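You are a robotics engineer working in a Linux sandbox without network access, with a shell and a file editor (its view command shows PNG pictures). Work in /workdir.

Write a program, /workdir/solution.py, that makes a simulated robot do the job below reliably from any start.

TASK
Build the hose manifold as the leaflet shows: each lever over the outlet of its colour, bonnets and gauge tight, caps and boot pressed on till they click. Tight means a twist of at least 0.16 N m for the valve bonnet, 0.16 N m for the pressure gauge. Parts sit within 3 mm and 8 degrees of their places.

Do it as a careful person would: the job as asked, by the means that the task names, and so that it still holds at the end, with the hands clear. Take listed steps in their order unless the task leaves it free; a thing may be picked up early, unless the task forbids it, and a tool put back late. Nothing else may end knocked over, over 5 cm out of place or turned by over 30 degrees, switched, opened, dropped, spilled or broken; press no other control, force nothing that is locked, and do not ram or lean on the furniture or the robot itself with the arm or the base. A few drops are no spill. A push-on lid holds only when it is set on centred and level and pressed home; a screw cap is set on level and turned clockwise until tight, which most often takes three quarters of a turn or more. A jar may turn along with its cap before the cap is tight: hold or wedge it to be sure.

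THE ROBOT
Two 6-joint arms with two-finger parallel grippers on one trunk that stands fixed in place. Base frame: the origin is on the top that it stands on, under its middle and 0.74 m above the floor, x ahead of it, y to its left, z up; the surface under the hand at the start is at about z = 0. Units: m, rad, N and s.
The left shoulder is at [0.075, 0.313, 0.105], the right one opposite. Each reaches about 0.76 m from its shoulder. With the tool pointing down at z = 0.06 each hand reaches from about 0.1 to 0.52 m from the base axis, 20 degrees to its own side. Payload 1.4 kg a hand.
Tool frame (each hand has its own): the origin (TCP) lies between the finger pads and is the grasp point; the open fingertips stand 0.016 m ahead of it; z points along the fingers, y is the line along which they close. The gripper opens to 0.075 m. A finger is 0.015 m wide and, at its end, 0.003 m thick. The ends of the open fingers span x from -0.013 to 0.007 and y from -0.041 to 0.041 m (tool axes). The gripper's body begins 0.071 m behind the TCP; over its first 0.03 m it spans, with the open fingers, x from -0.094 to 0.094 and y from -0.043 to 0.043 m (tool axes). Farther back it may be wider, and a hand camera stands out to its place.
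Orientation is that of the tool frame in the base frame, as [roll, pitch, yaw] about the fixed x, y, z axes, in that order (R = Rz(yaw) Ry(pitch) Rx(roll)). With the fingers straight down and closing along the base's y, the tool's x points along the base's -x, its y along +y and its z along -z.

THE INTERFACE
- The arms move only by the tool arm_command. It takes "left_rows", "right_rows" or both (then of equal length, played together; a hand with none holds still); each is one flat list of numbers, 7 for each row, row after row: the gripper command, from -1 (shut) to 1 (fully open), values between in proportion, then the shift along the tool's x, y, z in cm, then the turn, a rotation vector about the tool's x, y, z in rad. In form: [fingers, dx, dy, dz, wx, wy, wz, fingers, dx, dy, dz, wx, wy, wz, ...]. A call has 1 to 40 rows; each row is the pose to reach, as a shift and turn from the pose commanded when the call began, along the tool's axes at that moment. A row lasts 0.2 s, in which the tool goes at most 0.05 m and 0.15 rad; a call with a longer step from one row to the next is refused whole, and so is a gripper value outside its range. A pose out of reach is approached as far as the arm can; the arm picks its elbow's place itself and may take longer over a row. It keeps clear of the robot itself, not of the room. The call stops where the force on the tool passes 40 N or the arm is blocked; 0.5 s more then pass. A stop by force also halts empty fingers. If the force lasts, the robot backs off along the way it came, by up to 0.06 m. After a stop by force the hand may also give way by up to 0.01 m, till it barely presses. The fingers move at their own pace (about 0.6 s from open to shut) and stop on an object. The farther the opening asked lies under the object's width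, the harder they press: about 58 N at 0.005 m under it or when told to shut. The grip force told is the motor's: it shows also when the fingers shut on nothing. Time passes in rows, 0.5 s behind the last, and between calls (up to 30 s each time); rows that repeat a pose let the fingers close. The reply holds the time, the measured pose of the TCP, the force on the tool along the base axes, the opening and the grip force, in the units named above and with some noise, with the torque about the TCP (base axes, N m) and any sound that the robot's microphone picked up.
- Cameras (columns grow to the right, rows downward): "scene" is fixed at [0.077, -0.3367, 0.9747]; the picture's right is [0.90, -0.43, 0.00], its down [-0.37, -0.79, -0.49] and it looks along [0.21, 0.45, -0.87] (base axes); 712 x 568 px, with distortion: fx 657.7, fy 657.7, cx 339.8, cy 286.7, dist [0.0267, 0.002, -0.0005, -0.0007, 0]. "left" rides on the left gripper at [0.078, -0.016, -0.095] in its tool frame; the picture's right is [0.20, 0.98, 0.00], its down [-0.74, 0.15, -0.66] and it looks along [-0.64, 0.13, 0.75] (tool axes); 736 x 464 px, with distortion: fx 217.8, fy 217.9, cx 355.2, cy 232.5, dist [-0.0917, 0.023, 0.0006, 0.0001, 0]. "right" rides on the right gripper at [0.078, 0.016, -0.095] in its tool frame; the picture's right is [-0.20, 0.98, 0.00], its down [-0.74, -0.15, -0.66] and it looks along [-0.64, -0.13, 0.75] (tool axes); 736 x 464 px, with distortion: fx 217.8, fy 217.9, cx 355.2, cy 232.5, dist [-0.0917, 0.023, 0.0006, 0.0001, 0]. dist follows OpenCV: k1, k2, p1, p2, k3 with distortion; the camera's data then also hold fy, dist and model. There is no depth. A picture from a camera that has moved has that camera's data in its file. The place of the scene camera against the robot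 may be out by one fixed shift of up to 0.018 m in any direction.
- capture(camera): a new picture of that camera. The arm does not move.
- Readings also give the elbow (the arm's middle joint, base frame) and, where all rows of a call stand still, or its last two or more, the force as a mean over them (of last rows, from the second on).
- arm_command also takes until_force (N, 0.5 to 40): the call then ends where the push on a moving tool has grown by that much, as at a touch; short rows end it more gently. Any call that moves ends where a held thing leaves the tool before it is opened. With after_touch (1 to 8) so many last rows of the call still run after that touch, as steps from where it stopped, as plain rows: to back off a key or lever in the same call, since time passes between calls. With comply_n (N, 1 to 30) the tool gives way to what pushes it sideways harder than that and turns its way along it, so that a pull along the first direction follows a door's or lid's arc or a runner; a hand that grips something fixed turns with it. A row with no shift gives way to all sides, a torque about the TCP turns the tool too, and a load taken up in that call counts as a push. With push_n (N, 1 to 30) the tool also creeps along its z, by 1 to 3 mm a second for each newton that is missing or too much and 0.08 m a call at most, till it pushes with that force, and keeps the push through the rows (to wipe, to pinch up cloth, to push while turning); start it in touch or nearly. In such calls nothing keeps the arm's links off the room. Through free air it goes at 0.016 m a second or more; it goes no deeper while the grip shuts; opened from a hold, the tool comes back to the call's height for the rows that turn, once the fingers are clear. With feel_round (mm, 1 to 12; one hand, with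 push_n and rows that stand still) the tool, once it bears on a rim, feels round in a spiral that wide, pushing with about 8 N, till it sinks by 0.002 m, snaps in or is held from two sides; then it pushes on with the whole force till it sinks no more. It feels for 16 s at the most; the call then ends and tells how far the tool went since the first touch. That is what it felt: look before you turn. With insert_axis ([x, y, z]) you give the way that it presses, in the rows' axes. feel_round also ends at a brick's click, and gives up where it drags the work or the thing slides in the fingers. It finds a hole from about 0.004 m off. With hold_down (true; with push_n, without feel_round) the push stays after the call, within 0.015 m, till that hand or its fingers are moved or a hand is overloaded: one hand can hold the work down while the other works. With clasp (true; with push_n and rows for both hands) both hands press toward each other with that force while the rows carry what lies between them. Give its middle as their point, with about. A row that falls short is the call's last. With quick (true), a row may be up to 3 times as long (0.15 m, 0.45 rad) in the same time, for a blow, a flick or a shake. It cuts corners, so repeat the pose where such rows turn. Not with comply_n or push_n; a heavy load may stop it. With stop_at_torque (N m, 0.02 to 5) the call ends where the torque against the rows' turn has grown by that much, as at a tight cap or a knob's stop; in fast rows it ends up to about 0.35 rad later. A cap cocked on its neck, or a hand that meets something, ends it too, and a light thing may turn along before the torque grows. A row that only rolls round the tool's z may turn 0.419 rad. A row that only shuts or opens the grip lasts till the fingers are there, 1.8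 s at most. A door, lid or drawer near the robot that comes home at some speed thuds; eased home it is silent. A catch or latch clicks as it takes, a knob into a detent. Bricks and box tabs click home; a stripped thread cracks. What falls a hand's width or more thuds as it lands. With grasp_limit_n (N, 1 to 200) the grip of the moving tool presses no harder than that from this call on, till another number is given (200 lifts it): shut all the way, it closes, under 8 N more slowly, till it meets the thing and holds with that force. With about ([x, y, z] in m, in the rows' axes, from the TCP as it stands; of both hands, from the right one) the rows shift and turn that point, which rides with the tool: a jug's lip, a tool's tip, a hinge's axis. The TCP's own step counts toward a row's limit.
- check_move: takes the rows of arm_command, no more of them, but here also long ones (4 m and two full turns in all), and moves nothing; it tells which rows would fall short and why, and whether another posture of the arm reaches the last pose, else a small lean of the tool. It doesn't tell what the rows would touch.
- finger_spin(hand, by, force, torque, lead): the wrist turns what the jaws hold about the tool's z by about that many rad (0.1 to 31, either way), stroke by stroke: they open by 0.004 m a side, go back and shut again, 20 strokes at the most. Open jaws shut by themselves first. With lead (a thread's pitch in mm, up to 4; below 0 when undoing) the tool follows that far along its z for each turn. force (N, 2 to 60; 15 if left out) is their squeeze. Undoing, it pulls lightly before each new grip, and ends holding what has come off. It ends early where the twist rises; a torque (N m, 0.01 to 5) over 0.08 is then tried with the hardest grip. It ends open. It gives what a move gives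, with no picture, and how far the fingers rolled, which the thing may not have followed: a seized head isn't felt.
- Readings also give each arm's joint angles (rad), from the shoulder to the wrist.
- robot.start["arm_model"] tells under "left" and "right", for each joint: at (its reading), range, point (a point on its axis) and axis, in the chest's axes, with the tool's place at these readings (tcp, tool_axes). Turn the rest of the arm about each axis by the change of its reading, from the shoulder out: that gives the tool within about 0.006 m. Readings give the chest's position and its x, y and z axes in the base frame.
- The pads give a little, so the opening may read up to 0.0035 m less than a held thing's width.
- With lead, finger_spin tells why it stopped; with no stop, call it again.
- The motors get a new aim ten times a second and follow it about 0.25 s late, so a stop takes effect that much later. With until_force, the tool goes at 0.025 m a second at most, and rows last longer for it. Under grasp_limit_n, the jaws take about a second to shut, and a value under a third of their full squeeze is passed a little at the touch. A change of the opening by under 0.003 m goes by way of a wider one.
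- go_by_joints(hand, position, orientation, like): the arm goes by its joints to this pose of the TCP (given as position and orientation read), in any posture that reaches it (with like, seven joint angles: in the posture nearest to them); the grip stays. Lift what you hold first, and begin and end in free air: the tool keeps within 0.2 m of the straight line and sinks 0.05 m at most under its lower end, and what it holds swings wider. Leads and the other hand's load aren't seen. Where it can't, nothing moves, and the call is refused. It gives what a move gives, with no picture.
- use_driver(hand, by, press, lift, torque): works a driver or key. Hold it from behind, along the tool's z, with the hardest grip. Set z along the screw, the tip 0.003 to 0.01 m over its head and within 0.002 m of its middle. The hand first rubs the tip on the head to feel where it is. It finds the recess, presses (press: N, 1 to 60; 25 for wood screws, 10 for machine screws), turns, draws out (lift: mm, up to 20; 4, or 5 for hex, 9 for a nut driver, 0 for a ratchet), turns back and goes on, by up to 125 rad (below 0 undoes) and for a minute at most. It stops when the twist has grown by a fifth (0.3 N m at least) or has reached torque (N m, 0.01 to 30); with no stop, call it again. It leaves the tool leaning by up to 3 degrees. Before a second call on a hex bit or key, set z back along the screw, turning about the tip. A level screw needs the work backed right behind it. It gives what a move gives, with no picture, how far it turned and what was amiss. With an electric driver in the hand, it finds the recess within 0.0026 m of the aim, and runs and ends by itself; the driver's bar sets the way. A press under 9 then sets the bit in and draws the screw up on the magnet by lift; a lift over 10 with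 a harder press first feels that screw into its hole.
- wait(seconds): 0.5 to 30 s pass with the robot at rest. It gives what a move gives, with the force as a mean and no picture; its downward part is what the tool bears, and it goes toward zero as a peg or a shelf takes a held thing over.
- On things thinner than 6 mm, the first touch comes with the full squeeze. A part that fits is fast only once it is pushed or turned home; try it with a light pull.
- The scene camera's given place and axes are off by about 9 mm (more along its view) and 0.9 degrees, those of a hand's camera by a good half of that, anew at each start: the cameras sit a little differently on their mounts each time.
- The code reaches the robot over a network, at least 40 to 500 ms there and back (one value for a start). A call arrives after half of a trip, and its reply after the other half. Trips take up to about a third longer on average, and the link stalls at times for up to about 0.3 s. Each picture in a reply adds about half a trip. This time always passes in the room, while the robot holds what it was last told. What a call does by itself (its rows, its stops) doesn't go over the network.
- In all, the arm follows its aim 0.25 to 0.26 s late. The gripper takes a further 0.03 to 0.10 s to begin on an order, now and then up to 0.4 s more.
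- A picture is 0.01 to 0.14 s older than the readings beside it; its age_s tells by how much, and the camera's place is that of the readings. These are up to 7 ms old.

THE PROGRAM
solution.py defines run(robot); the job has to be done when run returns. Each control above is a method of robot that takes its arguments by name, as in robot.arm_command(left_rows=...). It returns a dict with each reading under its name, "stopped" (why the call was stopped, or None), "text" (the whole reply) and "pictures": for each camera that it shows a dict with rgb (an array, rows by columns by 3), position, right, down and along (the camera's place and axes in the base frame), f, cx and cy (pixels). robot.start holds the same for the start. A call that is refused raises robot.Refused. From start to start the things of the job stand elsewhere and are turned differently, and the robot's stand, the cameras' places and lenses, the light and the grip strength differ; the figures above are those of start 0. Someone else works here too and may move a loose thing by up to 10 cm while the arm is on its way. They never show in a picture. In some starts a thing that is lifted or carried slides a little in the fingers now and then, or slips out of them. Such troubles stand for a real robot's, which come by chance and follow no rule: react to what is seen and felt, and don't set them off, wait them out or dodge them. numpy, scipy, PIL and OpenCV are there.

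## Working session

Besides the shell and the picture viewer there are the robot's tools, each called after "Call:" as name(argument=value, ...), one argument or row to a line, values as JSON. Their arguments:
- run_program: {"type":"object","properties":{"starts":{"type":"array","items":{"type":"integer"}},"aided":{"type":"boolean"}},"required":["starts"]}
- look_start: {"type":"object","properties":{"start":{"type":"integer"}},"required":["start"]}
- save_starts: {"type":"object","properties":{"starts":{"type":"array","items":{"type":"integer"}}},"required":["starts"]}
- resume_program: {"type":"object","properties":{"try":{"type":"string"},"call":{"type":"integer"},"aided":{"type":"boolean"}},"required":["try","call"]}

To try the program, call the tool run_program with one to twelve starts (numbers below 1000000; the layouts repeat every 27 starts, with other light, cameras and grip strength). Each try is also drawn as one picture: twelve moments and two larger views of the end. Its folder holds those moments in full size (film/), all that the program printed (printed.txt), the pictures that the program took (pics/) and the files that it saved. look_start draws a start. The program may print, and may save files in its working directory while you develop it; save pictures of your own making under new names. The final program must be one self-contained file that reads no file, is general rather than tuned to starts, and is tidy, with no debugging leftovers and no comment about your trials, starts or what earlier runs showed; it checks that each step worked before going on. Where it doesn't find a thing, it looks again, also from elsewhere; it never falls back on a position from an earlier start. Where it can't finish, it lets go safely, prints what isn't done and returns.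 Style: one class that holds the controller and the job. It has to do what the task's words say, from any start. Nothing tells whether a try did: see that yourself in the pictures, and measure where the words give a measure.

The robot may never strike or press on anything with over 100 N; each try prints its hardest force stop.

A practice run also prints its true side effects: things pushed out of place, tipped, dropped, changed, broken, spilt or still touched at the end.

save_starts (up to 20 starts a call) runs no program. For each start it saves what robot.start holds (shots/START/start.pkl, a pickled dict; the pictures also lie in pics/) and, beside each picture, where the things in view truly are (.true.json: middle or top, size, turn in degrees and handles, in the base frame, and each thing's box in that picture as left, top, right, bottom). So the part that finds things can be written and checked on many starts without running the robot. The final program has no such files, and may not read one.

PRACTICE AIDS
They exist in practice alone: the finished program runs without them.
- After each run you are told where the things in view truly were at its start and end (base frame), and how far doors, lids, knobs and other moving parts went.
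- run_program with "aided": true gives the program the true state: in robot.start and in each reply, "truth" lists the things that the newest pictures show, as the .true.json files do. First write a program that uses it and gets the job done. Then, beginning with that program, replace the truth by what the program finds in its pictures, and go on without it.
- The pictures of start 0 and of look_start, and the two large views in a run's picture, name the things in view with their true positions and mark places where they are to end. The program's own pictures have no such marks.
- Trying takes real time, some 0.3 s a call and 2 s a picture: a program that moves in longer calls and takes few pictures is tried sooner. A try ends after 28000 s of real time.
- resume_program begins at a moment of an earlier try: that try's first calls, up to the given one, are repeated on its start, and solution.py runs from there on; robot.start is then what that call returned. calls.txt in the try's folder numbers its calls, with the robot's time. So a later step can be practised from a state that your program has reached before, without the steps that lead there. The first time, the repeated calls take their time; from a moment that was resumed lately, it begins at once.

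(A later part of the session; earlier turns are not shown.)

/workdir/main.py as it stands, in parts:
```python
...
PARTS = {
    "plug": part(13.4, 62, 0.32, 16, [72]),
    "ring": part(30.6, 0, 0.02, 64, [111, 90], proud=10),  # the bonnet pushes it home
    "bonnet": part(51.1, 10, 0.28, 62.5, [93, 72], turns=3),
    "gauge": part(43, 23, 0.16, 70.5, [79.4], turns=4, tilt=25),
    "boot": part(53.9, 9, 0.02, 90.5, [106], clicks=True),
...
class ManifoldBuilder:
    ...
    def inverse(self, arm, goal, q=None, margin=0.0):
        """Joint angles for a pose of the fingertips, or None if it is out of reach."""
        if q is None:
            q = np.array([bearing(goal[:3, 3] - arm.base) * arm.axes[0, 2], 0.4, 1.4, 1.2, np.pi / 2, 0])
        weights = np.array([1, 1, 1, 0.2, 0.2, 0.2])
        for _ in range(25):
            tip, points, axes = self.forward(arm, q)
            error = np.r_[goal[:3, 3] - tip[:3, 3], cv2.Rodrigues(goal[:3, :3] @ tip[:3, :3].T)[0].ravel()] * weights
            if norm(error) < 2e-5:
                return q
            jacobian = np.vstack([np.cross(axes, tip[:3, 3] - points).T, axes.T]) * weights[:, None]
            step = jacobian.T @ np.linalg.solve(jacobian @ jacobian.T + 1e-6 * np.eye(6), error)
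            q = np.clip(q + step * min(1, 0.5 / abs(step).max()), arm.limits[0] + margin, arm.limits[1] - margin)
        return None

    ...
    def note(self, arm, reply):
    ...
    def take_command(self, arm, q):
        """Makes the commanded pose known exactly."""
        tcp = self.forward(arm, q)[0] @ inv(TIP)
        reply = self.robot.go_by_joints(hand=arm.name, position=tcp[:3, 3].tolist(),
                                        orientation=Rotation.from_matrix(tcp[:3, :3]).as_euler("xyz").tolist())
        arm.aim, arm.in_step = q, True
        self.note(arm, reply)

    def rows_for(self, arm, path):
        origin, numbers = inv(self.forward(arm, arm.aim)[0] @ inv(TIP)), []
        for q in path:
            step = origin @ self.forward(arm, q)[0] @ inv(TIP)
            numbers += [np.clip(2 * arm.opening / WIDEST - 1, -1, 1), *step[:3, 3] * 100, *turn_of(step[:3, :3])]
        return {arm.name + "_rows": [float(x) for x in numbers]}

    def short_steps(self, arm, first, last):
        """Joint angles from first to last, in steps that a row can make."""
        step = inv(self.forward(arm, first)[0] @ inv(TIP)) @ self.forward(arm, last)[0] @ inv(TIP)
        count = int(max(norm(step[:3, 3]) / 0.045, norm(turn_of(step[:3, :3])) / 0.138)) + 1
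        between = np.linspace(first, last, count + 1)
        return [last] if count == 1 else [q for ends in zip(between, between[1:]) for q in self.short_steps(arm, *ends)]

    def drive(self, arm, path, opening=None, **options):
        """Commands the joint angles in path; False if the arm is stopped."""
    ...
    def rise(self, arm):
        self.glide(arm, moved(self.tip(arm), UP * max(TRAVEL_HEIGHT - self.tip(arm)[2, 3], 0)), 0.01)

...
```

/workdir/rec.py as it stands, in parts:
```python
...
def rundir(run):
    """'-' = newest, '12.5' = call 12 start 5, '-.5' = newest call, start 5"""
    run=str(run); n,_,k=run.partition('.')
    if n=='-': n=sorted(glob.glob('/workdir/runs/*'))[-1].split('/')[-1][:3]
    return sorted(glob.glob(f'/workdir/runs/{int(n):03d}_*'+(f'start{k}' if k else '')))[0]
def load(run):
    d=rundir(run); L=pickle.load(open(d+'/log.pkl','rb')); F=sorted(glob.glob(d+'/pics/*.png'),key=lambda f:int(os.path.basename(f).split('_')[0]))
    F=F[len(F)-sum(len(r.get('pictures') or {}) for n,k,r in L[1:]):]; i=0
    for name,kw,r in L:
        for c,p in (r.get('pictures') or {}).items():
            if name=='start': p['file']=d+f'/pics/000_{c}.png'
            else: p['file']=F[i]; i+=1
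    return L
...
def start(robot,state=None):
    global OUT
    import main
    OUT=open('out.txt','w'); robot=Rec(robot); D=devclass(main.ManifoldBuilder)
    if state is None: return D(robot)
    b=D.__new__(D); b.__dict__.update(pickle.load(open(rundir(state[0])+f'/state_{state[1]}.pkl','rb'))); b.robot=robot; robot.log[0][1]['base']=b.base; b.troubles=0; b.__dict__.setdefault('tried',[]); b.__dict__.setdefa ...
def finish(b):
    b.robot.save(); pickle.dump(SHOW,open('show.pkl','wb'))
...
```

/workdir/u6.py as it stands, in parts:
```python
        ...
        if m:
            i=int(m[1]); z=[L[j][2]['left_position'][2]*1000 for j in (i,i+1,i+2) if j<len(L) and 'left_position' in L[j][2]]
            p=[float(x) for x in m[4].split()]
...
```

```bash
cd /workdir; cut -c1-230 runs/046_start168/out.txt | head -150
```

```text
65 votes [[63.0, 20.0, 0.0], [0.0, 68.0, 0.0], [0.0, 15.0, 44.0]]
65 leaflet [609.5 261.7] 0.19
65 errors [3.2 19.6 2.3 25.2 -2.4 6.7] [-1.4 -1.4 3.3 -3.9 10.8 -0.8] [3.3 23.1 -12.8 58.4 18.2 9.7] [-4.4 -1.2 0.7 -10.6 16.5 1.5]
65 body [447.5 256.7 0.0] -93.26 ['green', 'yellow', 'blue']
65 things plug 4.1 3.6 3.4 | ring 4.3 3.4 2.6 | bonnet 6.5 5.1 4.3 | gauge 2.0 | boot 7.6 | collar 9.2 7.5 4.1 | green lever 1.5 | yellow lever 5.7 | blue lever 6.0 | cap 9.5 6.8 3.2 | stand 6.1 | seat  | port 
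65 == checkpoint survey
65 ===== plug green t=140 real=152
65 pick plug left [333.4 541.9 23.8] yaw 0 tilt 22 skew 0 room 51 direct
67    look1 [-0.1 -0.8 0.0] 0.87
69    look2 [-1.7 0.5 0.0] 0.80 depth z 0.6
72       steer 3 [-0.1 -0.8 0.1]
73    width 0.0131 [23.2 -0.3 57.4]
75     held 0.83 [22.6 0.0 56.3] axis [-17.6 -4.3]
77     held 0.75 [22.9 0.2 56.4] axis [-80.0 17.4]
77     station 0.46 [6.0 -1.4 0.0]
85       steer 7 [2.1 -1.1 -0.6]
86     held 0.78 [23.2 0.2 56.5] axis [6.2 -2.7]
86     station 0.61 [-3.4 -0.3 0.0]
93       steer 7 [-29.3 3.4 -6.3]
94    peck plug 72 0 (0, 0) [34.2 -4.1 7.1] lag [42.7]
95     SLID
95     held 0.72 [25.0 0.3 57.8] axis [-16.7 8.8]
95     station 0.30 [1.5 -0.2 0.0]
102       steer 7 [-21.3 2.0 -3.0]
103    peck plug 72 1 (0, 0) [27.8 -2.7 4.7] lag [18.6]
110       steer 7 [-27.5 2.4 -10.6]
111    peck plug 72 2 (1, 0) [31.9 -3.1 2.2] lag [32.2]
114    >> stopped in row 2 (left hand): the force on the tool passed its limit at 40 N (the readings are from after the stop); the commanded pose is now the measured one
119       steer 7 [4.6 -1.3 -20.9]
120    peck plug 72 3 (-1, 0) [-6.1 1.3 1.7] lag [47.5]
128       steer 7 [-4.2 0.9 -4.0]
129    peck plug 72 4 (2, 0) [4.7 -0.7 -2.1] lag [44.0]
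131     held 0.36 [22.4 1.8 68.1] axis [10.5 6.1]
131     station 0.63 [-2.1 0.1 0.0]
138       steer 7 [0.4 -0.2 0.3]
139    peck plug 72 5 (-2, 0) [-1.6 0.6 3.5] lag [37.9]
146       steer 7 [-0.6 0.4 -1.0]
147    peck plug 72 6 (0.5, 0.8) [1.7 0.7 3.3] lag [36.0]
154       steer 7 [-0.8 0.3 -1.1]
155    peck plug 72 7 (0.5, -0.8) [1.7 -1.0 2.4] lag [32.1]
163       steer 7 [1.0 0.4 -0.8]
164    peck plug 72 8 (-1, 0.8) [-2.4 -0.0 2.0] lag [31.1]
172       steer 7 [-2.2 0.5 -2.8]
173    peck plug 72 9 (-1, -0.8) [1.4 -1.0 4.1] lag [39.5]
180       steer 7 [-3.1 0.3 -2.5]
181    peck plug 72 10 (3, 0) [6.7 -0.3 4.1] lag [33.8]
188       steer 7 [-0.3 0.7 -3.0]
189    peck plug 72 11 (-3, 0) [-2.2 -0.3 3.8] lag [34.7]
189 TROUBLE the plug would not go on
190 put down plug [140.0 620.0 0.0] 0 [0.0 0.0 1000.0]
194     held 0.18 [15.4 1.2 90.7] axis [-15.7 -6.3]
196       touch 0.005906 0.004257 [138.4 597.2 94.6]
197       touch 0.005906 0.004193 [137.9 597.0 90.4]
198       touch 0.005906 0.00395 [137.7 596.7 86.4]
199       touch 0.005906 0.005022 [137.6 596.4 81.4]
200       touch 0.005906 0.005874 [137.7 595.7 75.5]
201       touch 0.005906 0.00431 [137.6 595.6 71.2]
201 TROUBLE freeing the hand found nothing to bear on
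202 FAILED plug green the plug could not be mounted
202 ===== plug yellow t=363 real=292
203       check 31 left hand would fall short: row 15, 16, 17, 18, 19, 21, 23, 24, 25, 26, 27, 29, 31 (row 15
204       check 31 left hand would fall short: row 15, 17, 18, 19, 20, 21, 23, 25, 26, 27, 28, 29, 31 (row 15
205       check 31 every row is in reach
206       check 31 left hand would fall short: row 15, 17, 19, 21, 23, 25, 26, 27, 29, 31 (row 15: the arm wo
207       check 31 left hand would fall short: row 15, 16, 17, 18, 19, 20, 21, 22, 23, 24, 25, 26, 27, 28, 29
208       check 31 every row is in reach
209       check 31 left hand would fall short: row 19, 21, 23, 27, 29 (row 19: the arm would meet the robot's
210       check 31 left hand would fall short: row 15, 17, 19, 21, 23, 25, 27, 29, 31 (row 15: the arm would 
211       check 31 left hand would fall short: row 15, 16, 17, 18, 19, 20, 21, 22, 23, 24, 25, 26, 27, 28, 29
212       check 31 every row is in reach
213       check 31 every row is in reach
214       check 31 every row is in reach
215       check 31 every row is in reach
216       check 31 left hand would fall short: row 15, 16, 17, 18, 19, 20, 21, 22, 23, 24, 25, 26, 27, 28, 29
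217       check 31 left hand would fall short: row 15, 17, 19, 21, 23, 27, 29, 31 (row 15: the arm would meet
218       check 31 every row is in reach
219       check 31 every row is in reach
220       check 31 every row is in reach
221       check 31 left hand would fall short: row 15, 16, 17, 18, 19, 20, 21, 22, 23, 24, 25, 26, 27, 28, 29
222       check 31 left hand would fall short: row 25, 27 (row 25: the arm would meet the robot's body; short
222 pick plug left [160.2 215.2 23.8] yaw 15 tilt 10 skew 0 room 9 direct
225    look1 [0.7 -0.3 0.0] 0.81
227    look2 [-0.5 0.1 0.0] 0.79 depth z 1.2
229       steer 2 [0.1 -0.3 -0.7]
230    width 0.0131 [5.5 -1.2 62.4]
232     held 0.75 [5.1 -0.3 61.8] axis [-9.9 -2.8]
234     held 0.79 [5.1 -0.1 61.8] axis [-45.5 3.2]
234     station 0.74 [-2.3 -1.7 0.0]
237       steer 2 [-0.6 -0.7 -1.7]
238     held 0.82 [5.1 -0.1 61.8] axis [-25.1 3.5]
238     station 0.72 [0.1 -1.0 0.0]
240       steer 2 [0.0 -0.3 -0.7]
241    peck plug 72 0 (0, 0) [-0.7 0.6 -6.7] lag [16.0]
242     lowered [-0.3 -0.3 19.1]
245     station 0.85 [-0.5 0.9 0.0]
245   CHECK plug 1.06 [0.1 0.3 -1.5] heading 0.0  1.06 0.74 0.52 0.47 0.40 0.29 0.28
245     TRUTH plug [0.455, 0.255, 0.068] -92 0 [0.016, 0.12]
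245 == checkpoint plug_yellow
245 ===== plug blue t=417 real=335
245 pick plug left [672.6 578.6 23.8] yaw 0 tilt 55 skew 0 room 11 relay
247    look1 [-0.3 -0.1 0.0] 0.81
250    look2 [4.2 3.2 -0.0] 0.71 depth z 3.5
253       steer 3 [-0.2 0.9 1.2]
254    width 0.0133 [50.5 0.1 34.1]
256     SLID
256     held 0.74 [46.3 0.4 36.1] axis [-77.6 -34.4]
256 put down plug [140.0 620.0 0.0] 0 [0.0 0.0 1000.0]
258     held 0.45 [46.8 0.7 36.1] axis [5.4 -3.7]
260       touch 0.006448 0.00464 [142.0 623.4 63.7]
261       touch 0.006448 0.002687 [142.0 624.2 61.1]
262       touch 0.006448 -2.841e-05 [142.6 627.1 61.1]
263     TRUTH plug [0.152, 0.622, 0.053] 180 4 [0.0, 0.106]
265 pick plug left [142.5 624.5 23.8] yaw 0 tilt 10 skew 0 room 53 direct
267    look1 [0.2 -2.6 0.0] 0.66
269    look2 [0.4 1.1 -0.0] 0.51 depth z -5.5
272       steer 3 [-0.2 0.1 -0.1]
273    width 0.0131 [9.1 0.2 61.5]
275     held 0.66 [10.6 0.8 58.5] axis [-8.7 -4.1]
277     held 0.69 [11.0 0.9 58.7] axis [11.3 4.4]
277     station 0.61 [-2.4 -1.6 -0.0]
279       steer 2 [-0.1 -0.1 -1.6]
280     held 0.61 [11.1 1.1 58.7] axis [28.4 7.1]
280     station 0.64 [-0.1 -0.3 0.0]
282       steer 2 [0.1 -0.1 -0.2]
283    peck plug 72 0 (0, 0) [0.4 0.3 -9.7] lag [7.7]
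284     lowered [2.5 -1.1 18.1]
287     station 0.88 [-0.3 -0.1 0.0]
287   CHECK plug 0.90 [0.2 -0.2 -0.4] heading 0.0  0.90 0.82 0.50 0.40 0.35 0.31 0.25
287     TRUTH plug [0.362, 0.26, 0.068] 96 0 [0.016, 0.12]
287 == checkpoint plug_blue
289 FINAL plug(-30,-1,68) plug(-30,-94,68)
290 END ['green'] t=501 real=387
```

View /workdir/runs/046_start168/film.png

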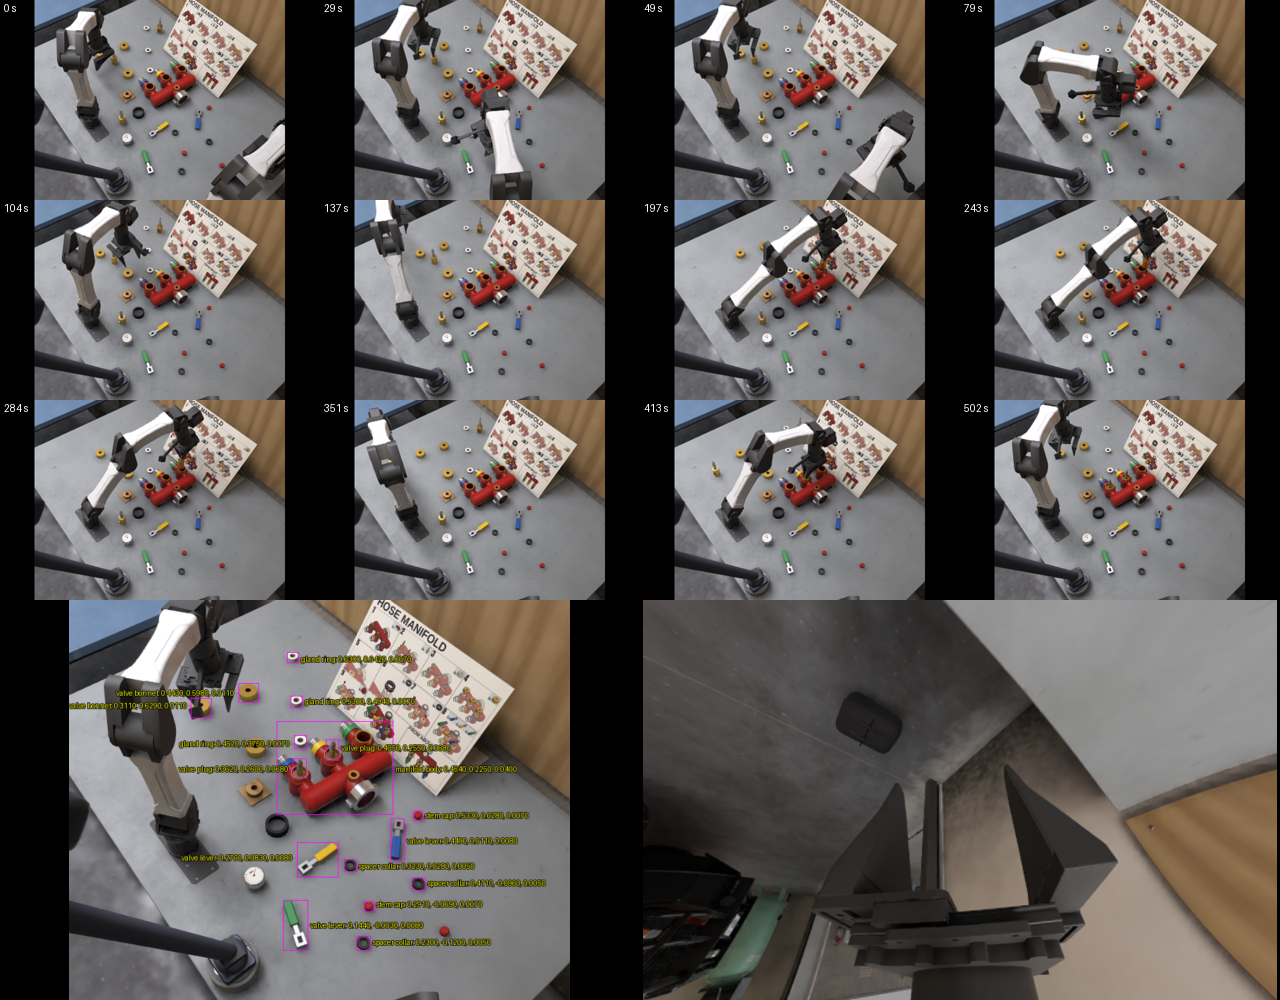

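```bash
cd /workdir; cat tr.py; cat > z1.py <<'E'
from rec import *
import main
run,a,b=sys.argv[1],int(sys.argv[2]),int(sys.argv[3])
L=load(run); G=pickle.load(open(rundir(run)+'/lags.pkl','rb')); base=L[0][1].get('base',0)
j=0
for i,(n,kw,r) in enumerate(L):
    if n=='arm_command':
        g=G[j]; j+=1
        if a<=i+base<=b: print(i+base,g[1],'from',(g[2]*1000).round(),'aim-from',((g[3]-g[2])*1000).round(),'moved',((g[4]-g[2])*1000).round(),np.round(r['left_wrist_force']),len(kw.get('left_rows',[]))//7)
    elif a<=i+base<=b: print(i+base,n)
E
python3 z1.py 46.168 75 122
```

```text
"""tr.py RUN.K name [from to]: changes of the true place of things"""
from rec import *
L=load(sys.argv[1]); base=L[0][1].get('base',0); a,b=(int(x) for x in (sys.argv[3:5] or (0,99999)))
last=None
for i,(n,k,r) in enumerate(L):
    if not a<=i+base<=b: continue
    c=[tuple(int(x) for x in np.round(np.array(t['centre'])*1000))+(round(t['tilt']),round(t['yaw'])) for t in r.get('truth') or [] if sys.argv[2] in t['name']]
    if c and c!=last: print(i+base,n,r.get('time'),[x for x in c if not last or x not in last]); last=c
75 capture
76 plug from [-709.  173. 1706.  858. 1592.    3.] aim-from [  812.   736. -1373.   634.   -14.    -4.] moved [  816.   747. -1372.   560.   -12.    -2.] [-6. -0. -4.] 25
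77 capture
78 plug from [ 106.  918.  335. 1416. 1580.    2.] aim-from [  6. -78. 100.  17.  20.  -9.] moved [  4. -34. 101.  17.   5.  -2.] [10. -1.  1.] 6
79 plug from [ 110.  884.  435. 1433. 1585.   -0.] aim-from [  0. -19. -11. -16.   7.  -0.] moved [ -1. -14.  23. -14.   5.   0.] [-8.  2. -6.] 2
80 plug from [ 109.  870.  458. 1419. 1590.   -0.] aim-from [  0. -19. -11. -15.   1.  -0.] moved [-0. -2. 31. -3. -3.  1.] [-4.  0. -7.] 2
81 plug from [ 109.  868.  490. 1415. 1587.    1.] aim-from [  0. -55. -11. -39.   1.  -0.] moved [  1. -13. -14.  -8.  -0.  -1.] [11. -1.  2.] 2
82 plug from [ 110.  855.  476. 1408. 1587.   -0.] aim-from [  0.  12. -11. -15.   5.  -0.] moved [  1.  19. -12.  -2.   3.   1.] [-9.  0. -6.] 2
83 plug from [ 111.  874.  463. 1405. 1590.    1.] aim-from [  0. -47. -11.   9.   5.  -0.] moved [ -1.  -5. -11.  32.   2.  -0.] [10. -1.  2.] 2
84 plug from [ 111.  869.  453. 1437. 1592.    1.] aim-from [  0.   9. -11. -39.   1.  -0.] moved [ -0.  -1.  20. -27.  -3.  -0.] [ 5. -0.  3.] 2
85 plug from [ 110.  869.  473. 1410. 1590.    0.] aim-from [  0. -47. -11. -15.   1.  -0.] moved [ -2. -19.  23.  -3.  -0.  -1.] [-2. -0. -6.] 2
86 capture
87 plug from [ 108.  847.  499. 1405. 1589.    1.] aim-from [  0.  12. -11. -15.  -5.  -0.] moved [  0.  28. -32.  17.  -3.  -0.] [-10.   1.  -7.] 2
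88 plug from [ 108.  875.  467. 1422. 1587.    0.] aim-from [  0. -45. -11. -12.  -2.  -0.] moved [  0. -10. -29.  -5.  -4.  -0.] [-6.  1. -6.] 2
89 plug from [ 108.  865.  438. 1417. 1583.   -0.] aim-from [  0.  24. -11.  20.   2.  -0.] moved [ 0. 14. 26. 13.  1.  0.] [-2.  0. -3.] 2
90 plug from [ 109.  880.  464. 1429. 1585.    0.] aim-from [  0. -48. -11. -17.   1.  -0.] moved [ -1.   0. -57.  -2.  -1.  -0.] [ 6. -1.  1.] 2
91 plug from [ 108.  880.  407. 1428. 1584.   -0.] aim-from [  0.  25. -11.  22.   1.  -0.] moved [ -1.  26.  -7. -26.  -0.   0.] [-9.  1. -7.] 2
92 plug from [ 107.  906.  400. 1402. 1583.   -0.] aim-from [  0. -20. -11.  53.   1.  -0.] moved [  0.   4. -26.  -1.  -0.  -0.] [-7.  0. -7.] 2
93 plug from [ 108.  909.  375. 1401. 1583.   -1.] aim-from [  0.  12. -12.  70.   1.  -0.] moved [  0.  29. -43.   9.   0.   0.] [-6.  1. -3.] 2
94 plug from [ 108.  939.  332. 1410. 1583.   -0.] aim-from [  0.  44. -11. -24.   1.  -0.] moved [  0.   2.  14. -26.  -1.   0.] [-8. -0.  0.] 4
95 capture
96 plug from [ 108.  940.  349. 1384. 1583.    1.] aim-from [  0. -56. -12.  86.   2.  -0.] moved [  0. -37.  38.  21.   2.  -1.] [ 3. -1. -3.] 3
97 plug from [ 109.  904.  387. 1405. 1585.    0.] aim-from [  0.   9. -11.  52.   1.  -0.] moved [-1.  5. 13.  2. -3. -1.] [ 3. -1.  1.] 2
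98 plug from [ 107.  908.  399. 1407. 1583.   -1.] aim-from [  0. -48. -11.  49.   1.  -0.] moved [  0. -13.  15.  17.   1.   0.] [ 6. -0. -2.] 2
99 plug from [ 108.  895.  414. 1424. 1583.   -0.] aim-from [  0. -19. -11.  31.   1.  -0.] moved [-1. -1.  3.  0. -0. -0.] [ 5. -1. -0.] 2
100 plug from [ 107.  894.  417. 1424. 1583.   -1.] aim-from [  0. -19. -11.  33.  -1.  -0.] moved [  1. -14. -21. -19.   0.   1.] [-8.  1. -6.] 2
101 plug from [ 109.  880.  396. 1405. 1583.    0.] aim-from [  0.  26. -12.  63.   2.  -0.] moved [ 0. 12. 11.  2.  2.  1.] [-6.  0. -5.] 2
102 plug from [ 109.  892.  407. 1407. 1585.    1.] aim-from [  0.  11. -11.  60.   1.  -0.] moved [ -1.  19. -20.  -6.  -2.  -1.] [-8.  1. -6.] 2
103 plug from [ 107.  911.  387. 1401. 1583.   -1.] aim-from [  0.  38. -11. -23.   1.  -0.] moved [ -0.  20. -24.  -9.  -1.   1.] [-4.  1.  2.] 4
104 plug from [ 107.  931.  363. 1392. 1583.    0.] aim-from [  0. -59. -12.  77.  -3.  -0.] moved [  1.   1. -26.  13.  -1.  -1.] [ 6. -0. -4.] 3
105 plug from [ 108.  931.  337. 1405. 1581.   -0.] aim-from [  0. -53. -12.  81.   1.  -0.] moved [ -1.   3. -13.   8.   0.   1.] [ 4. -0. -5.] 2
106 plug from [ 107.  935.  324. 1413. 1581.    0.] aim-from [  0. -20. -12.  85.  -1.  -0.] moved [  3.  -7.  18. -10.   0.  -0.] [-2. -0. -5.] 2
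107 plug from [ 110.  927.  342. 1403. 1581.    0.] aim-from [  0. -47. -12.  89.   4.  -0.] moved [ -0.  15. -35.  19.   4.   1.] [ 4. -1. -4.] 2
108 plug from [ 109.  942.  307. 1422. 1585.    1.] aim-from [  0. -20. -11.  92.   1.  -0.] moved [-1.  2.  4.  2. -1. -0.] [ 1.  0. -4.] 2
109 plug from [ 109.  944.  311. 1424. 1585.    1.] aim-from [  0. -49. -11.  93.  -1.  -0.] moved [ -2.  11. -35.  25.  -4.  -0.] [ 4. -0. -5.] 2
110 plug from [ 107.  955.  276. 1449. 1581.    0.] aim-from [  0. -20. -11.  84.  -1.  -0.] moved [ -1. -45.  76. -41.  -0.  -0.] [-5.  0. -6.] 2
111 plug from [ 107.  909.  351. 1408. 1581.    0.] aim-from [  0.  53. -12. -25.   1.  -0.] moved [  0.  21.  12. -20.   0.   0.] [-8.  1. -2.] 4
112 plug from [ 107.  930.  363. 1388. 1581.    0.] aim-from [  0. -52. -12. -24.   1.  -0.] moved [  -0.   53. -119.   74.   -0.   -0.] [ 2. -1. -3.] 2
113 plug from [ 106.  983.  244. 1461. 1581.   -0.] aim-from [  0. -61. -11.  72.  -4.  -0.] moved [  0. -62.  67.  -7.  -3.   0.] [-2.  0. -4.] 2
114 plug from [ 107.  921.  312. 1454. 1578.    0.] aim-from [  0.  13. -11.  63.   0.  -0.] moved [  1.  42. -25. -11.   1.  -1.] [-0.  0. -2.] 2
115 plug from [ 108.  964.  286. 1443. 1580.   -1.] aim-from [  0. -61. -11.  90.   0.  -0.] moved [  2. -43.  -2.   4.  -0.   0.] [ 3. -1. -4.] 2
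116 plug from [ 110.  921.  284. 1447. 1580.   -0.] aim-from [  0.  24. -11.  86.   4.  -0.] moved [ -0. -31.  79. -35.   4.   0.] [ 3. -1. -0.] 2
117 plug from [ 109.  890.  363. 1412. 1583.   -0.] aim-from [  0.  21. -12.  86.   1.  -0.] moved [-1. -4. 16. -4. -1.  0.] [-0.  0. -3.] 2
118 plug from [ 109.  886.  379. 1409. 1583.    0.] aim-from [  0.  22. -12.  86.   1.  -0.] moved [ -0. -16.  66.   9.   1.  -0.] [-8.  1. -8.] 2
119 plug from [ 109.  870.  445. 1418. 1583.    0.] aim-from [  0. -47. -11.  50.  -1.  -0.] moved [ -2. -69.  33.  36.  -2.   0.] [ 9. -2.  4.] 2
120 plug from [ 107.  801.  478. 1454. 1581.    0.] aim-from [  0.  79. -11. -20.   1.  -0.] moved [  0.  31.  37. -24.  -0.  -1.] [ 2. -0.  0.] 4
121 plug from [ 107.  832.  515. 1429. 1581.   -1.] aim-from [  0. -51. -11. -16.   1.  -0.] moved [  0. -47.  24.  -6.  -0.   0.] [ 6. -2. -1.] 2
122 plug from [ 107.  786.  539. 1423. 1581.   -1.] aim-from [  0.  28. -11. -53.  -3.  -0.] moved [  1.  -2.  21. -42.  -4.   0.] [-10.   2.  -7.] 2
```

```bash
cd /workdir; cat > z2.py <<'E'
from rec import *
import main
R=[]
for d in sorted(glob.glob('runs/04[0-6]_*/lags.pkl')+glob.glob('runs/03[5-9]_*/lags.pkl')):
    for g in pickle.load(open(d,'rb')):
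        if g[0]==1: R.append((*g[3],*g[4],main.PARTS[g[1]].mass if g[1] else 0,*g[2]))
R=np.array(R); print(len(R)); A,Q,M=R[:,:6],R[:,6:12],R[:,12]
L=load('46.168'); m=L[0][2]['arm_model']['left']; print(np.array(m['range'])); print(np.array(m['point'])); print(np.array(m['axis']),m['at'],m['tcp'])
for lo,hi in [(0.2,.3),(.3,.35),(.35,.4),(.4,.45),(.45,.5),(.5,.55),(.55,.6),(.6,.7),(.7,.8),(.8,1),(1,1.5),(1.5,3)]:
    print('elbow',lo,hi,end=': ')
    for a,b in [(0,1),(1,1.2),(1.2,1.3),(1.3,1.4),(1.4,1.45),(1.45,1.5),(1.5,1.6)]:
        k=(A[:,2]>lo)&(A[:,2]<=hi)&(A[:,3]>a)&(A[:,3]<=b); e=(Q-A)[k]
        print('%4d w%4.0f e%3.0f|'%(k.sum(),*( (np.median(e[:,3])*1000,np.percentile(abs(e[:,2]),90)*1000) if k.any() else (0,0))),end='')
    print()
E
python3 z2.py
```

```text
47770
[[-2.5831  3.0194]
 [-1.5359  2.0595]
 [ 0.      0.    ]
 [ 0.0349  3.0543]
 [-1.5359  1.5359]
 [ 0.0349  3.1067]
 [-2.0595  2.0595]]
[[ 0.06    0.3    -0.0409]
 [ 0.0733  0.3149  0.    ]
 [ 0.0733  0.3149  0.    ]
 [ 0.0868  0.3301  0.2633]
 [ 0.2543  0.5181  0.249 ]
 [ 0.2798  0.5467  0.1744]
 [ 0.2529  0.5171  0.1397]]
[[ 0.      0.     -1.    ]
 [-0.7467  0.6652  0.    ]
 [ 0.      0.      0.    ]
 [-0.7467  0.6652  0.    ]
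 [-0.7467  0.6652  0.    ]
 [ 0.6651  0.7466 -0.0155]
 [ 0.0169  0.0057  0.9998]] [-0.84299, 0.07679, 0.0, 1.79071, 1.28945, 1.5797, -0.83147] [0.2067, 0.5158, 0.0095]
elbow 0.2 0.3:    2 w -18 e 77|   2 w -26 e111|   0 w   0 e  0|   1 w -79 e131|   1 w -31 e 56|   0 w   0 e  0|  25 w -15 e 84|
elbow 0.3 0.35:   10 w -45 e122|   4 w -22 e 45|   3 w -51 e 98|   9 w -13 e 52|   4 w -10 e 95|  12 w -72 e 67|  55 w -15 e 40|
elbow 0.35 0.4:    8 w   4 e 48|   5 w -21 e 73|   7 w  -1 e 65|  20 w -16 e 89|   6 w -22 e 34|  60 w -48 e 54|  24 w -58 e 36|
elbow 0.4 0.45:   16 w -23 e 70|   9 w -10 e 59|   5 w  -2 e 46|   7 w  -6 e 37|  44 w -15 e 56|  90 w -41 e 56|  14 w -34 e 46|
elbow 0.45 0.5:   47 w -12 e 60|  11 w   3 e 50|  13 w   3 e 44|  21 w  12 e 44|  94 w  -1 e 42|  50 w -27 e 48|  10 w -12 e 34|
elbow 0.5 0.55:   38 w   0 e 37|  25 w   2 e 47|  13 w   6 e 62|  89 w   4 e 32|  75 w   1 e 36|  30 w  -9 e 42|  14 w  -1 e 31|
elbow 0.55 0.6:   79 w  -0 e 48|  28 w  -0 e 38|  11 w   3 e 52| 199 w   3 e 29|  88 w  -2 e 31|  20 w  -5 e 31|  20 w -19 e 49|
elbow 0.6 0.7:  202 w   1 e 22|  41 w  -8 e 47|  93 w   2 e 40| 351 w   2 e 27| 159 w   2 e 31| 186 w   0 e 32| 133 w  -4 e 31|
elbow 0.7 0.8:  220 w   1 e 20| 180 w   2 e 28| 441 w   7 e 19| 479 w  -2 e 31| 410 w   1 e 27| 403 w   0 e 19|  73 w -10 e 31|
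elbow 0.8 1:  633 w   1 e 22|1283 w   9 e 15|1023 w   6 e 19|1926 w   0 e 30|1139 w  -2 e 26| 940 w  -1 e 18| 375 w  -8 e 27|
elbow 1 1.5: 1753 w   8 e 14|6754 w   4 e 17|5239 w  -1 e 21|4771 w  -1 e 17|1214 w  -1 e 17| 971 w  -2 e 19| 304 w  -8 e 21|
elbow 1.5 3: 7490 w   3 e 18|4481 w   0 e 21|1174 w  -0 e 20| 839 w   7 e 19| 250 w   0 e 18| 166 w -10 e 21|  43 w  -9 e 21|
```

```bash
cd /workdir; cat > z3.py <<'E'
from rec import *
import main
n=0
for d in sorted(glob.glob('runs/04[0-5]_*/lags.pkl')+glob.glob('runs/03[5-9]_*/lags.pkl')):
    G=pickle.load(open(d,'rb')); L=pickle.load(open(d.replace('lags','log'),'rb')); I=[i for i,x in enumerate(L) if x[0]=='arm_command']; base=L[0][1].get('base',0)
    if len(I)!=len(G): continue
    out=[]
    for i,g in zip(I,G):
        if g[0]==1 and g[3][2]<0.47 and abs(g[4][3]-g[3][3])>0.045 and not L[i][2]['stopped']:
            r=L[i][2]; out.append(' '.join(map(str,(i+base,g[1],'aim',(g[3][1:4]*1000).round(),'got-aim',((g[4]-g[3])[1:5]*1000).round(),np.array(r['left_position']).round(3),len(L[i][1]['left_rows'])//7,'OOR'*('out of reach' in r['text'])))))
    if out: print(d[5:17],len(out)); print('\n'.join('    '+o for o in out[:4]))
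E
python3 z3.py | cut -c1-150 | head -120
```

```text
035_start33/ 12
    92 plug aim [ 910.  335. 1500.] got-aim [-52. 121. -76.   6.] [0.553 0.251 0.16 ] 3 
    113 None aim [1152.  344.  796.] got-aim [-48.  76. -48.   3.] [0.616 0.641 0.106] 25 
    331 bonnet aim [ 888.  380. 1480.] got-aim [ -3.   9. -74.   1.] [0.566 0.246 0.167] 34 
    333 bonnet aim [ 902.  373. 1485.] got-aim [-16.  63. -63. -10.] [0.557 0.248 0.152] 8 
035_start34/ 4
    106 None aim [1054.  434. 1087.] got-aim [-53.  88. -53.   6.] [0.491 0.688 0.094] 11 
    224 None aim [1245.  312.  685.] got-aim [-73. 120. -71. -11.] [0.678 0.632 0.113] 6 
    236 None aim [1229.  345.  669.] got-aim [-52.  84. -53. -12.] [0.678 0.633 0.11 ] 6 
    248 None aim [1260.  282.  701.] got-aim [-58.  83. -48. -11.] [0.679 0.632 0.114] 4 
036_start59/ 1
    87 None aim [1109.  304. 1258.] got-aim [-35.  50. -51.   9.] [0.54  0.597 0.094] 3 
036_start60/ 6
    120 None aim [ 926.  429. 1470.] got-aim [-25.  38. -46.  -1.] [0.553 0.248 0.136] 6 
    137 None aim [1172.  309.  940.] got-aim [-45.  63. -79. -14.] [0.63  0.645 0.124] 3 
    211 bonnet aim [ 888.  423. 1486.] got-aim [ 17. -11. -66.  -2.] [0.563 0.244 0.149] 2 
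    212 bonnet aim [ 853.  403. 1499.] got-aim [ 42. -21. -86.  -2.] [0.568 0.244 0.163] 2 
036_start61/ 1
    91 None aim [1144.  423.  853.] got-aim [-51.  74. -73. -13.] [0.558 0.745 0.108] 3 
036_start76/ 1
    129 None aim [1178.  424.  695.] got-aim [-34.  44. -50.  -8.] [0.663 0.643 0.112] 4 
036_start77/ 1
    66 None aim [1021.  405.  776.] got-aim [-44.  64. -53.  -2.] [0.509 0.768 0.172] 3 
038_start105 2
    674 boot aim [ 918.  457. 1501.] got-aim [ -3. -16. -52.   1.] [0.542 0.192 0.136] 2 
    675 boot aim [ 881.  440. 1515.] got-aim [ 27. -25. -68.   1.] [0.546 0.192 0.147] 2 
038_start87/ 20
    75 plug aim [ 890.  360. 1486.] got-aim [-35. 108. -56.  -3.] [0.55  0.248 0.158] 26 
    91 plug aim [ 879.  403. 1466.] got-aim [ -1.   1. -49.  -0.] [0.561 0.247 0.165] 2 
    92 plug aim [ 902.  393. 1473.] got-aim [ 14. -17. -60.   1.] [0.568 0.247 0.155] 2 
    95 plug aim [ 859.  369. 1471.] got-aim [ 83. -54. -49.  -0.] [0.573 0.244 0.158] 3 
038_start91/ 5
    926 blue lever aim [ 967.  333. 1533.] got-aim [-26.  62. -67.  24.] [0.558 0.222 0.136] 2 
    927 blue lever aim [ 963.  391. 1515.] got-aim [-23.  10. -50.  23.] [0.558 0.221 0.136] 2 
    928 blue lever aim [ 964.  397. 1516.] got-aim [-35.  25. -65.  26.] [0.558 0.221 0.135] 2 
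    929 blue lever aim [ 923.  419. 1507.] got-aim [  2.   8. -56.  28.] [0.558 0.221 0.136] 2 
038_start98/ 2
    119 None aim [ 969.  389. 1205.] got-aim [ 53. -88.  70.  -7.] [0.568 0.523 0.132] 24 
    123 None aim [ 970.  388. 1206.] got-aim [ 62. -51.  54. -12.] [0.568 0.521 0.118] 24 
040_start27/ 1
    260 None aim [1072.  332. 1323.] got-aim [-55.  96. -85. -12.] [0.57  0.496 0.099] 2 
040_start36/ 1
    710 None aim [1063.  344. 1275.] got-aim [-62. 110. -64. -11.] [ 0.278 -0.205  0.101] 21 
040_start82/ 1
    1169 cap aim [1207.  300. 1121.] got-aim [-76. 120. -68.   1.] [ 0.226 -0.264  0.053] 5 
042_start20/ 1
    69 None aim [1022.  399. 1464.] got-aim [-43.  57. -47.   3.] [ 0.431 -0.044  0.102] 23 
043_start114 55
    79 plug aim [ 881.  375. 1469.] got-aim [ -7.  11. -63.  -1.] [0.566 0.248 0.172] 2 
    80 plug aim [ 903.  374. 1469.] got-aim [ -6.   5. -61.  -0.] [0.567 0.247 0.163] 2 
    81 plug aim [ 909.  368. 1477.] got-aim [  0.  21. -63.  -1.] [0.565 0.247 0.154] 2 
    82 plug aim [ 859.  378. 1479.] got-aim [ 29.  29. -60.  -1.] [0.561 0.248 0.159] 2 
043_start115 3
    394 None aim [1180.  339.  898.] got-aim [-39.  35. -64.  -8.] [0.563 0.746 0.118] 3 
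    1096 None aim [1045.  327. 1190.] got-aim [-48.  41. -60. -25.] [ 0.575 -0.017  0.164] 40 
    1230 blue lever aim [1181.  320. 1498.] got-aim [-50.  47. -45.   5.] [ 0.484 -0.02   0.056] 5 
043_start120 1
    845 None aim [1022.  377. 1373.] got-aim [-52.  87. -45.   9.] [ 0.215 -0.197  0.108] 26 
043_start128 3
    262 ring aim [1134.  460.  951.] got-aim [-53.  76. -45.  -2.] [0.61  0.55  0.057] 5 
    425 None aim [1019.  362. 1356.] got-aim [-55. 109. -62.  -3.] [0.384 0.717 0.11 ] 12 
    812 None aim [ 992.  437. 1454.] got-aim [-49.  94. -56.  -3.] [ 0.424 -0.041  0.1  ] 27 
043_start130 1
    110 None aim [ 944.  389. 1317.] got-aim [ 63. -74.  54.  -3.] [0.57  0.445 0.129] 11 
043_start131 2
    759 None aim [ 988.  458. 1463.] got-aim [-25.  27. -92.   5.] [0.543 0.086 0.107] 18 
    763 None aim [ 986.  461. 1462.] got-aim [-35.  73. -71.   7.] [0.533 0.092 0.098] 18 
043_start134 1
    253 None aim [1051.  354. 1330.] got-aim [-46.  82. -52.  10.] [0.525 0.567 0.101] 23 
```

```bash
cd /workdir; cat > solution.py <<'E'
import sys; sys.path.insert(0,'/workdir')
from main import *
import rec
def run(robot):
    rec.MAXT[:]=9,9999
    b=rec.start(robot,('46.168','survey')); a=b.left
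    for arm in b.arms: b.note(arm,robot.start); arm.in_step=False; arm.aim=arm.q; arm.parked=False
    b.right.parked=True
    b.rise(a); b.take_command(a,a.q)
    for q0 in (-0.9,0.108):
        b.drive(a,[np.array([q0,0.4,1.2,1.3,1.583,0])]*2)
        for e,w in [(.7,1.40),(.6,1.42),(.5,1.45),(.45,1.47),(.4,1.47),(.36,1.47),(.36,1.50),(.36,1.52),(.36,1.40),(.4,1.5),(.45,1.5),(.5,1.5),(.6,1.5)]:
            q=np.array([q0,0.88-(e-.4)*0.55,e,w,1.583,0])
            t=robot.check_move(**b.rows_for(a,b.short_steps(a,a.aim,q)))['text']
            b.drive(a,[q]*3)
            print(q[:4].round(3),((a.q-q)*1000).round(),'sum %.0f'%((a.q-q)[1:4].sum()*1000),np.round(b.reply['left_position'],3),np.round(b.reply['left_wrist_force']),t[:100],a.in_step)
            if not a.in_step: b.take_command(a,a.q)
    rec.finish(b)
E
```

```text
(no output)
```

Call:
resume_program(
  try="046_start168",
  call=65,
)

```text
start 168: the program ran to its end; ended at 195 s after 56 calls; force stops 0; side effects: none; picture: runs/047_start168/film.png
truly, at the start (base frame, m): manifold body middle [0.454, 0.225, 0.04], turned 177.0 degrees; valve plug middle [0.171, 0.214, 0.052], turned -111.0 degrees; gland ring middle [0.53, 0.494, 0.007], turned 19.0 degrees; spacer collar middle [0.23, -0.12, 0.005], turned 72.0 degrees; valve lever middle [0.144, -0.003, 0.008], turned 161.0 degrees; valve plug middle [0.341, 0.538, 0.052], turned -95.0 degrees; gland ring middle [0.452, 0.375, 0.007], turned -88.0 degrees; spacer collar middle [0.323, 0.028, 0.005], turned 78.0 degrees; valve lever middle [0.276, 0.083, 0.008], turned 90.0 degrees; valve plug middle [0.677, 0.577, 0.052], turned 128.0 degrees; gland ring middle [0.63, 0.642, 0.007], turned 21.0 degrees; spacer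 collar middle [0.411, -0.096, 0.005], turned 108.0 degrees; valve lever middle [0.449, 0.011, 0.008], turned -49.0 degrees; valve bonnet middle [0.311, 0.629, 0.011], turned -118.0 degrees; stem cap middle [0.291, -0.069, 0.007], turned -67.0 degrees; valve bonnet middle [0.443, 0.598, 0.011], turned -88.0 degrees
truly, at the end (base frame, m): manifold body middle [0.454, 0.225, 0.04], turned 177.0 degrees; valve plug middle [0.171, 0.214, 0.052], turned -111.0 degrees; gland ring middle [0.53, 0.494, 0.007], turned 19.0 degrees; spacer collar middle [0.23, -0.12, 0.005], turned 72.0 degrees; valve lever middle [0.144, -0.003, 0.008], turned 161.0 degrees; valve plug middle [0.341, 0.538, 0.052], turned -95.0 degrees; gland ring middle [0.452, 0.375, 0.007], turned -88.0 degrees; spacer collar middle [0.323, 0.028, 0.005], turned 78.0 degrees; valve lever middle [0.276, 0.083, 0.008], turned 90.0 degrees; valve plug middle [0.677, 0.577, 0.052], turned 128.0 degrees; gland ring middle [0.63, 0.642, 0.007], turned 21.0 degrees; spacer collar middle [0.411, -0.096, 0.005], turned 108.0 degrees; valve lever middle [0.449, 0.011, 0.008], turned -49.0 degrees; valve bonnet middle [0.311, 0.629, 0.011], turned -118.0 degrees; stem cap middle [0.291, -0.069, 0.007], turned -67.0 degrees; valve bonnet middle [0.443, 0.598, 0.011], turned -88.0 degrees
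. -18.  -7.   0.] sum -57 [0.37  0.694 0.17 ] [-2. -4. -1.] every row is in reach True
[-0.9    0.902  0.36   1.52 ] [ -2.  -3. -11. -56.  -7.   0.] sum -71 [0.369 0.693 0.168] [-2. -1. -0.] every row is in reach True
[-0.9    0.902  0.36   1.4  ] [ -2.  -3. -20.  40.  -7.  -1.] sum 17 [0.374 0.698 0.171] [-2. -4. -1.] every row is in reach True
[-0.9   0.88  0.4   1.5 ] [ -2.  19. -54. -36.  -7.   1.] sum -71 [0.37  0.693 0.168] [-4. -4. -2.] every row is in reach True
[-0.9    0.852  0.45   1.5  ] [ -1.  40. -46. -23.  -5.   1.] sum -29 [0.364 0.685 0.155] [1. 4. 0.] every row is in reach True
[-0.9    0.825  0.5    1.5  ] [ -2.  28. -10.  -8.  -5.   1.] sum 10 [0.354 0.673 0.15 ] [6. 8. 3.] every row is in reach True
[-0.9   0.77  0.6   1.5 ] [ -2.  32. -20.   4.  -4.   2.] sum 15 [0.343 0.66  0.15 ] [6. 9. 4.] every row is in reach True
[0.108 0.715 0.7   1.4  ] [ 3. -5. -0. -9. -9. 11.] sum -15 [0.52  0.249 0.163] [-9.  0. -5.] every row is in reach True
[0.108 0.77  0.6   1.42 ] [  4.   1. -26.   7.  -8.  11.] sum -18 [0.532 0.247 0.168] [-11.   2.  -6.] every row is in reach True
[0.108 0.825 0.5   1.45 ] [  2. -23.  17. -15.  -8.   7.] sum -20 [0.539 0.247 0.168] [-10.   1.  -5.] every row is in reach True
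[0.108 0.852 0.45  1.47 ] [  2. -18.  18. -35.  -8.   6.] sum -35 [0.547 0.247 0.167] [-9. -0. -5.] every row is in reach True
[0.108 0.88  0.4   1.47 ] [  3. -14.   7. -58.  -7.   7.] sum -65 [0.561 0.245 0.17 ] [-8.  0. -4.] every row is in reach True
[0.108 0.902 0.36  1.47 ] [  2.  -5. -16. -71.  -9.   6.] sum -92 [0.573 0.244 0.174] [-1. -0.  0.] every row is in reach True
[0.108 0.902 0.36  1.5  ] [  3.  -8.  27. -97.  -7.   7.] sum -77 [0.567 0.244 0.163] [-7.  1. -5.] every row is in reach True
[0.108 0.902 0.36  1.52 ] [   2.   -9.  -11. -114.   -7.    7.] sum -134 [0.57  0.244 0.174] [-6.  1. -3.] every row is in reach True
[0.108 0.902 0.36  1.4  ] [ 2. -3. 27.  2. -7.  6.] sum 26 [0.568 0.244 0.16 ] [-2. -0. -2.] every row is in reach True
[0.108 0.88  0.4   1.5  ] [  2.   0.  40. -64.  -7.   7.] sum -24 [0.553 0.246 0.153] [ 8. -0.  1.] every row is in reach True
[0.108 0.852 0.45  1.5  ] [  2.  15.  19. -54.  -8.   7.] sum -21 [0.546 0.247 0.151] [10. -1.  3.] every row is in reach True
[0.108 0.825 0.5   1.5  ] [  1.  23.   1. -46.  -9.   6.] sum -22 [0.539 0.248 0.151] [ 6. -0.  0.] every row is in reach True
[0.108 0.77  0.6   1.5  ] [  2.  28. -12. -25.  -7.   7.] sum -9 [0.52 0.25 0.15] [11. -1.  3.] every row is in reach True
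```

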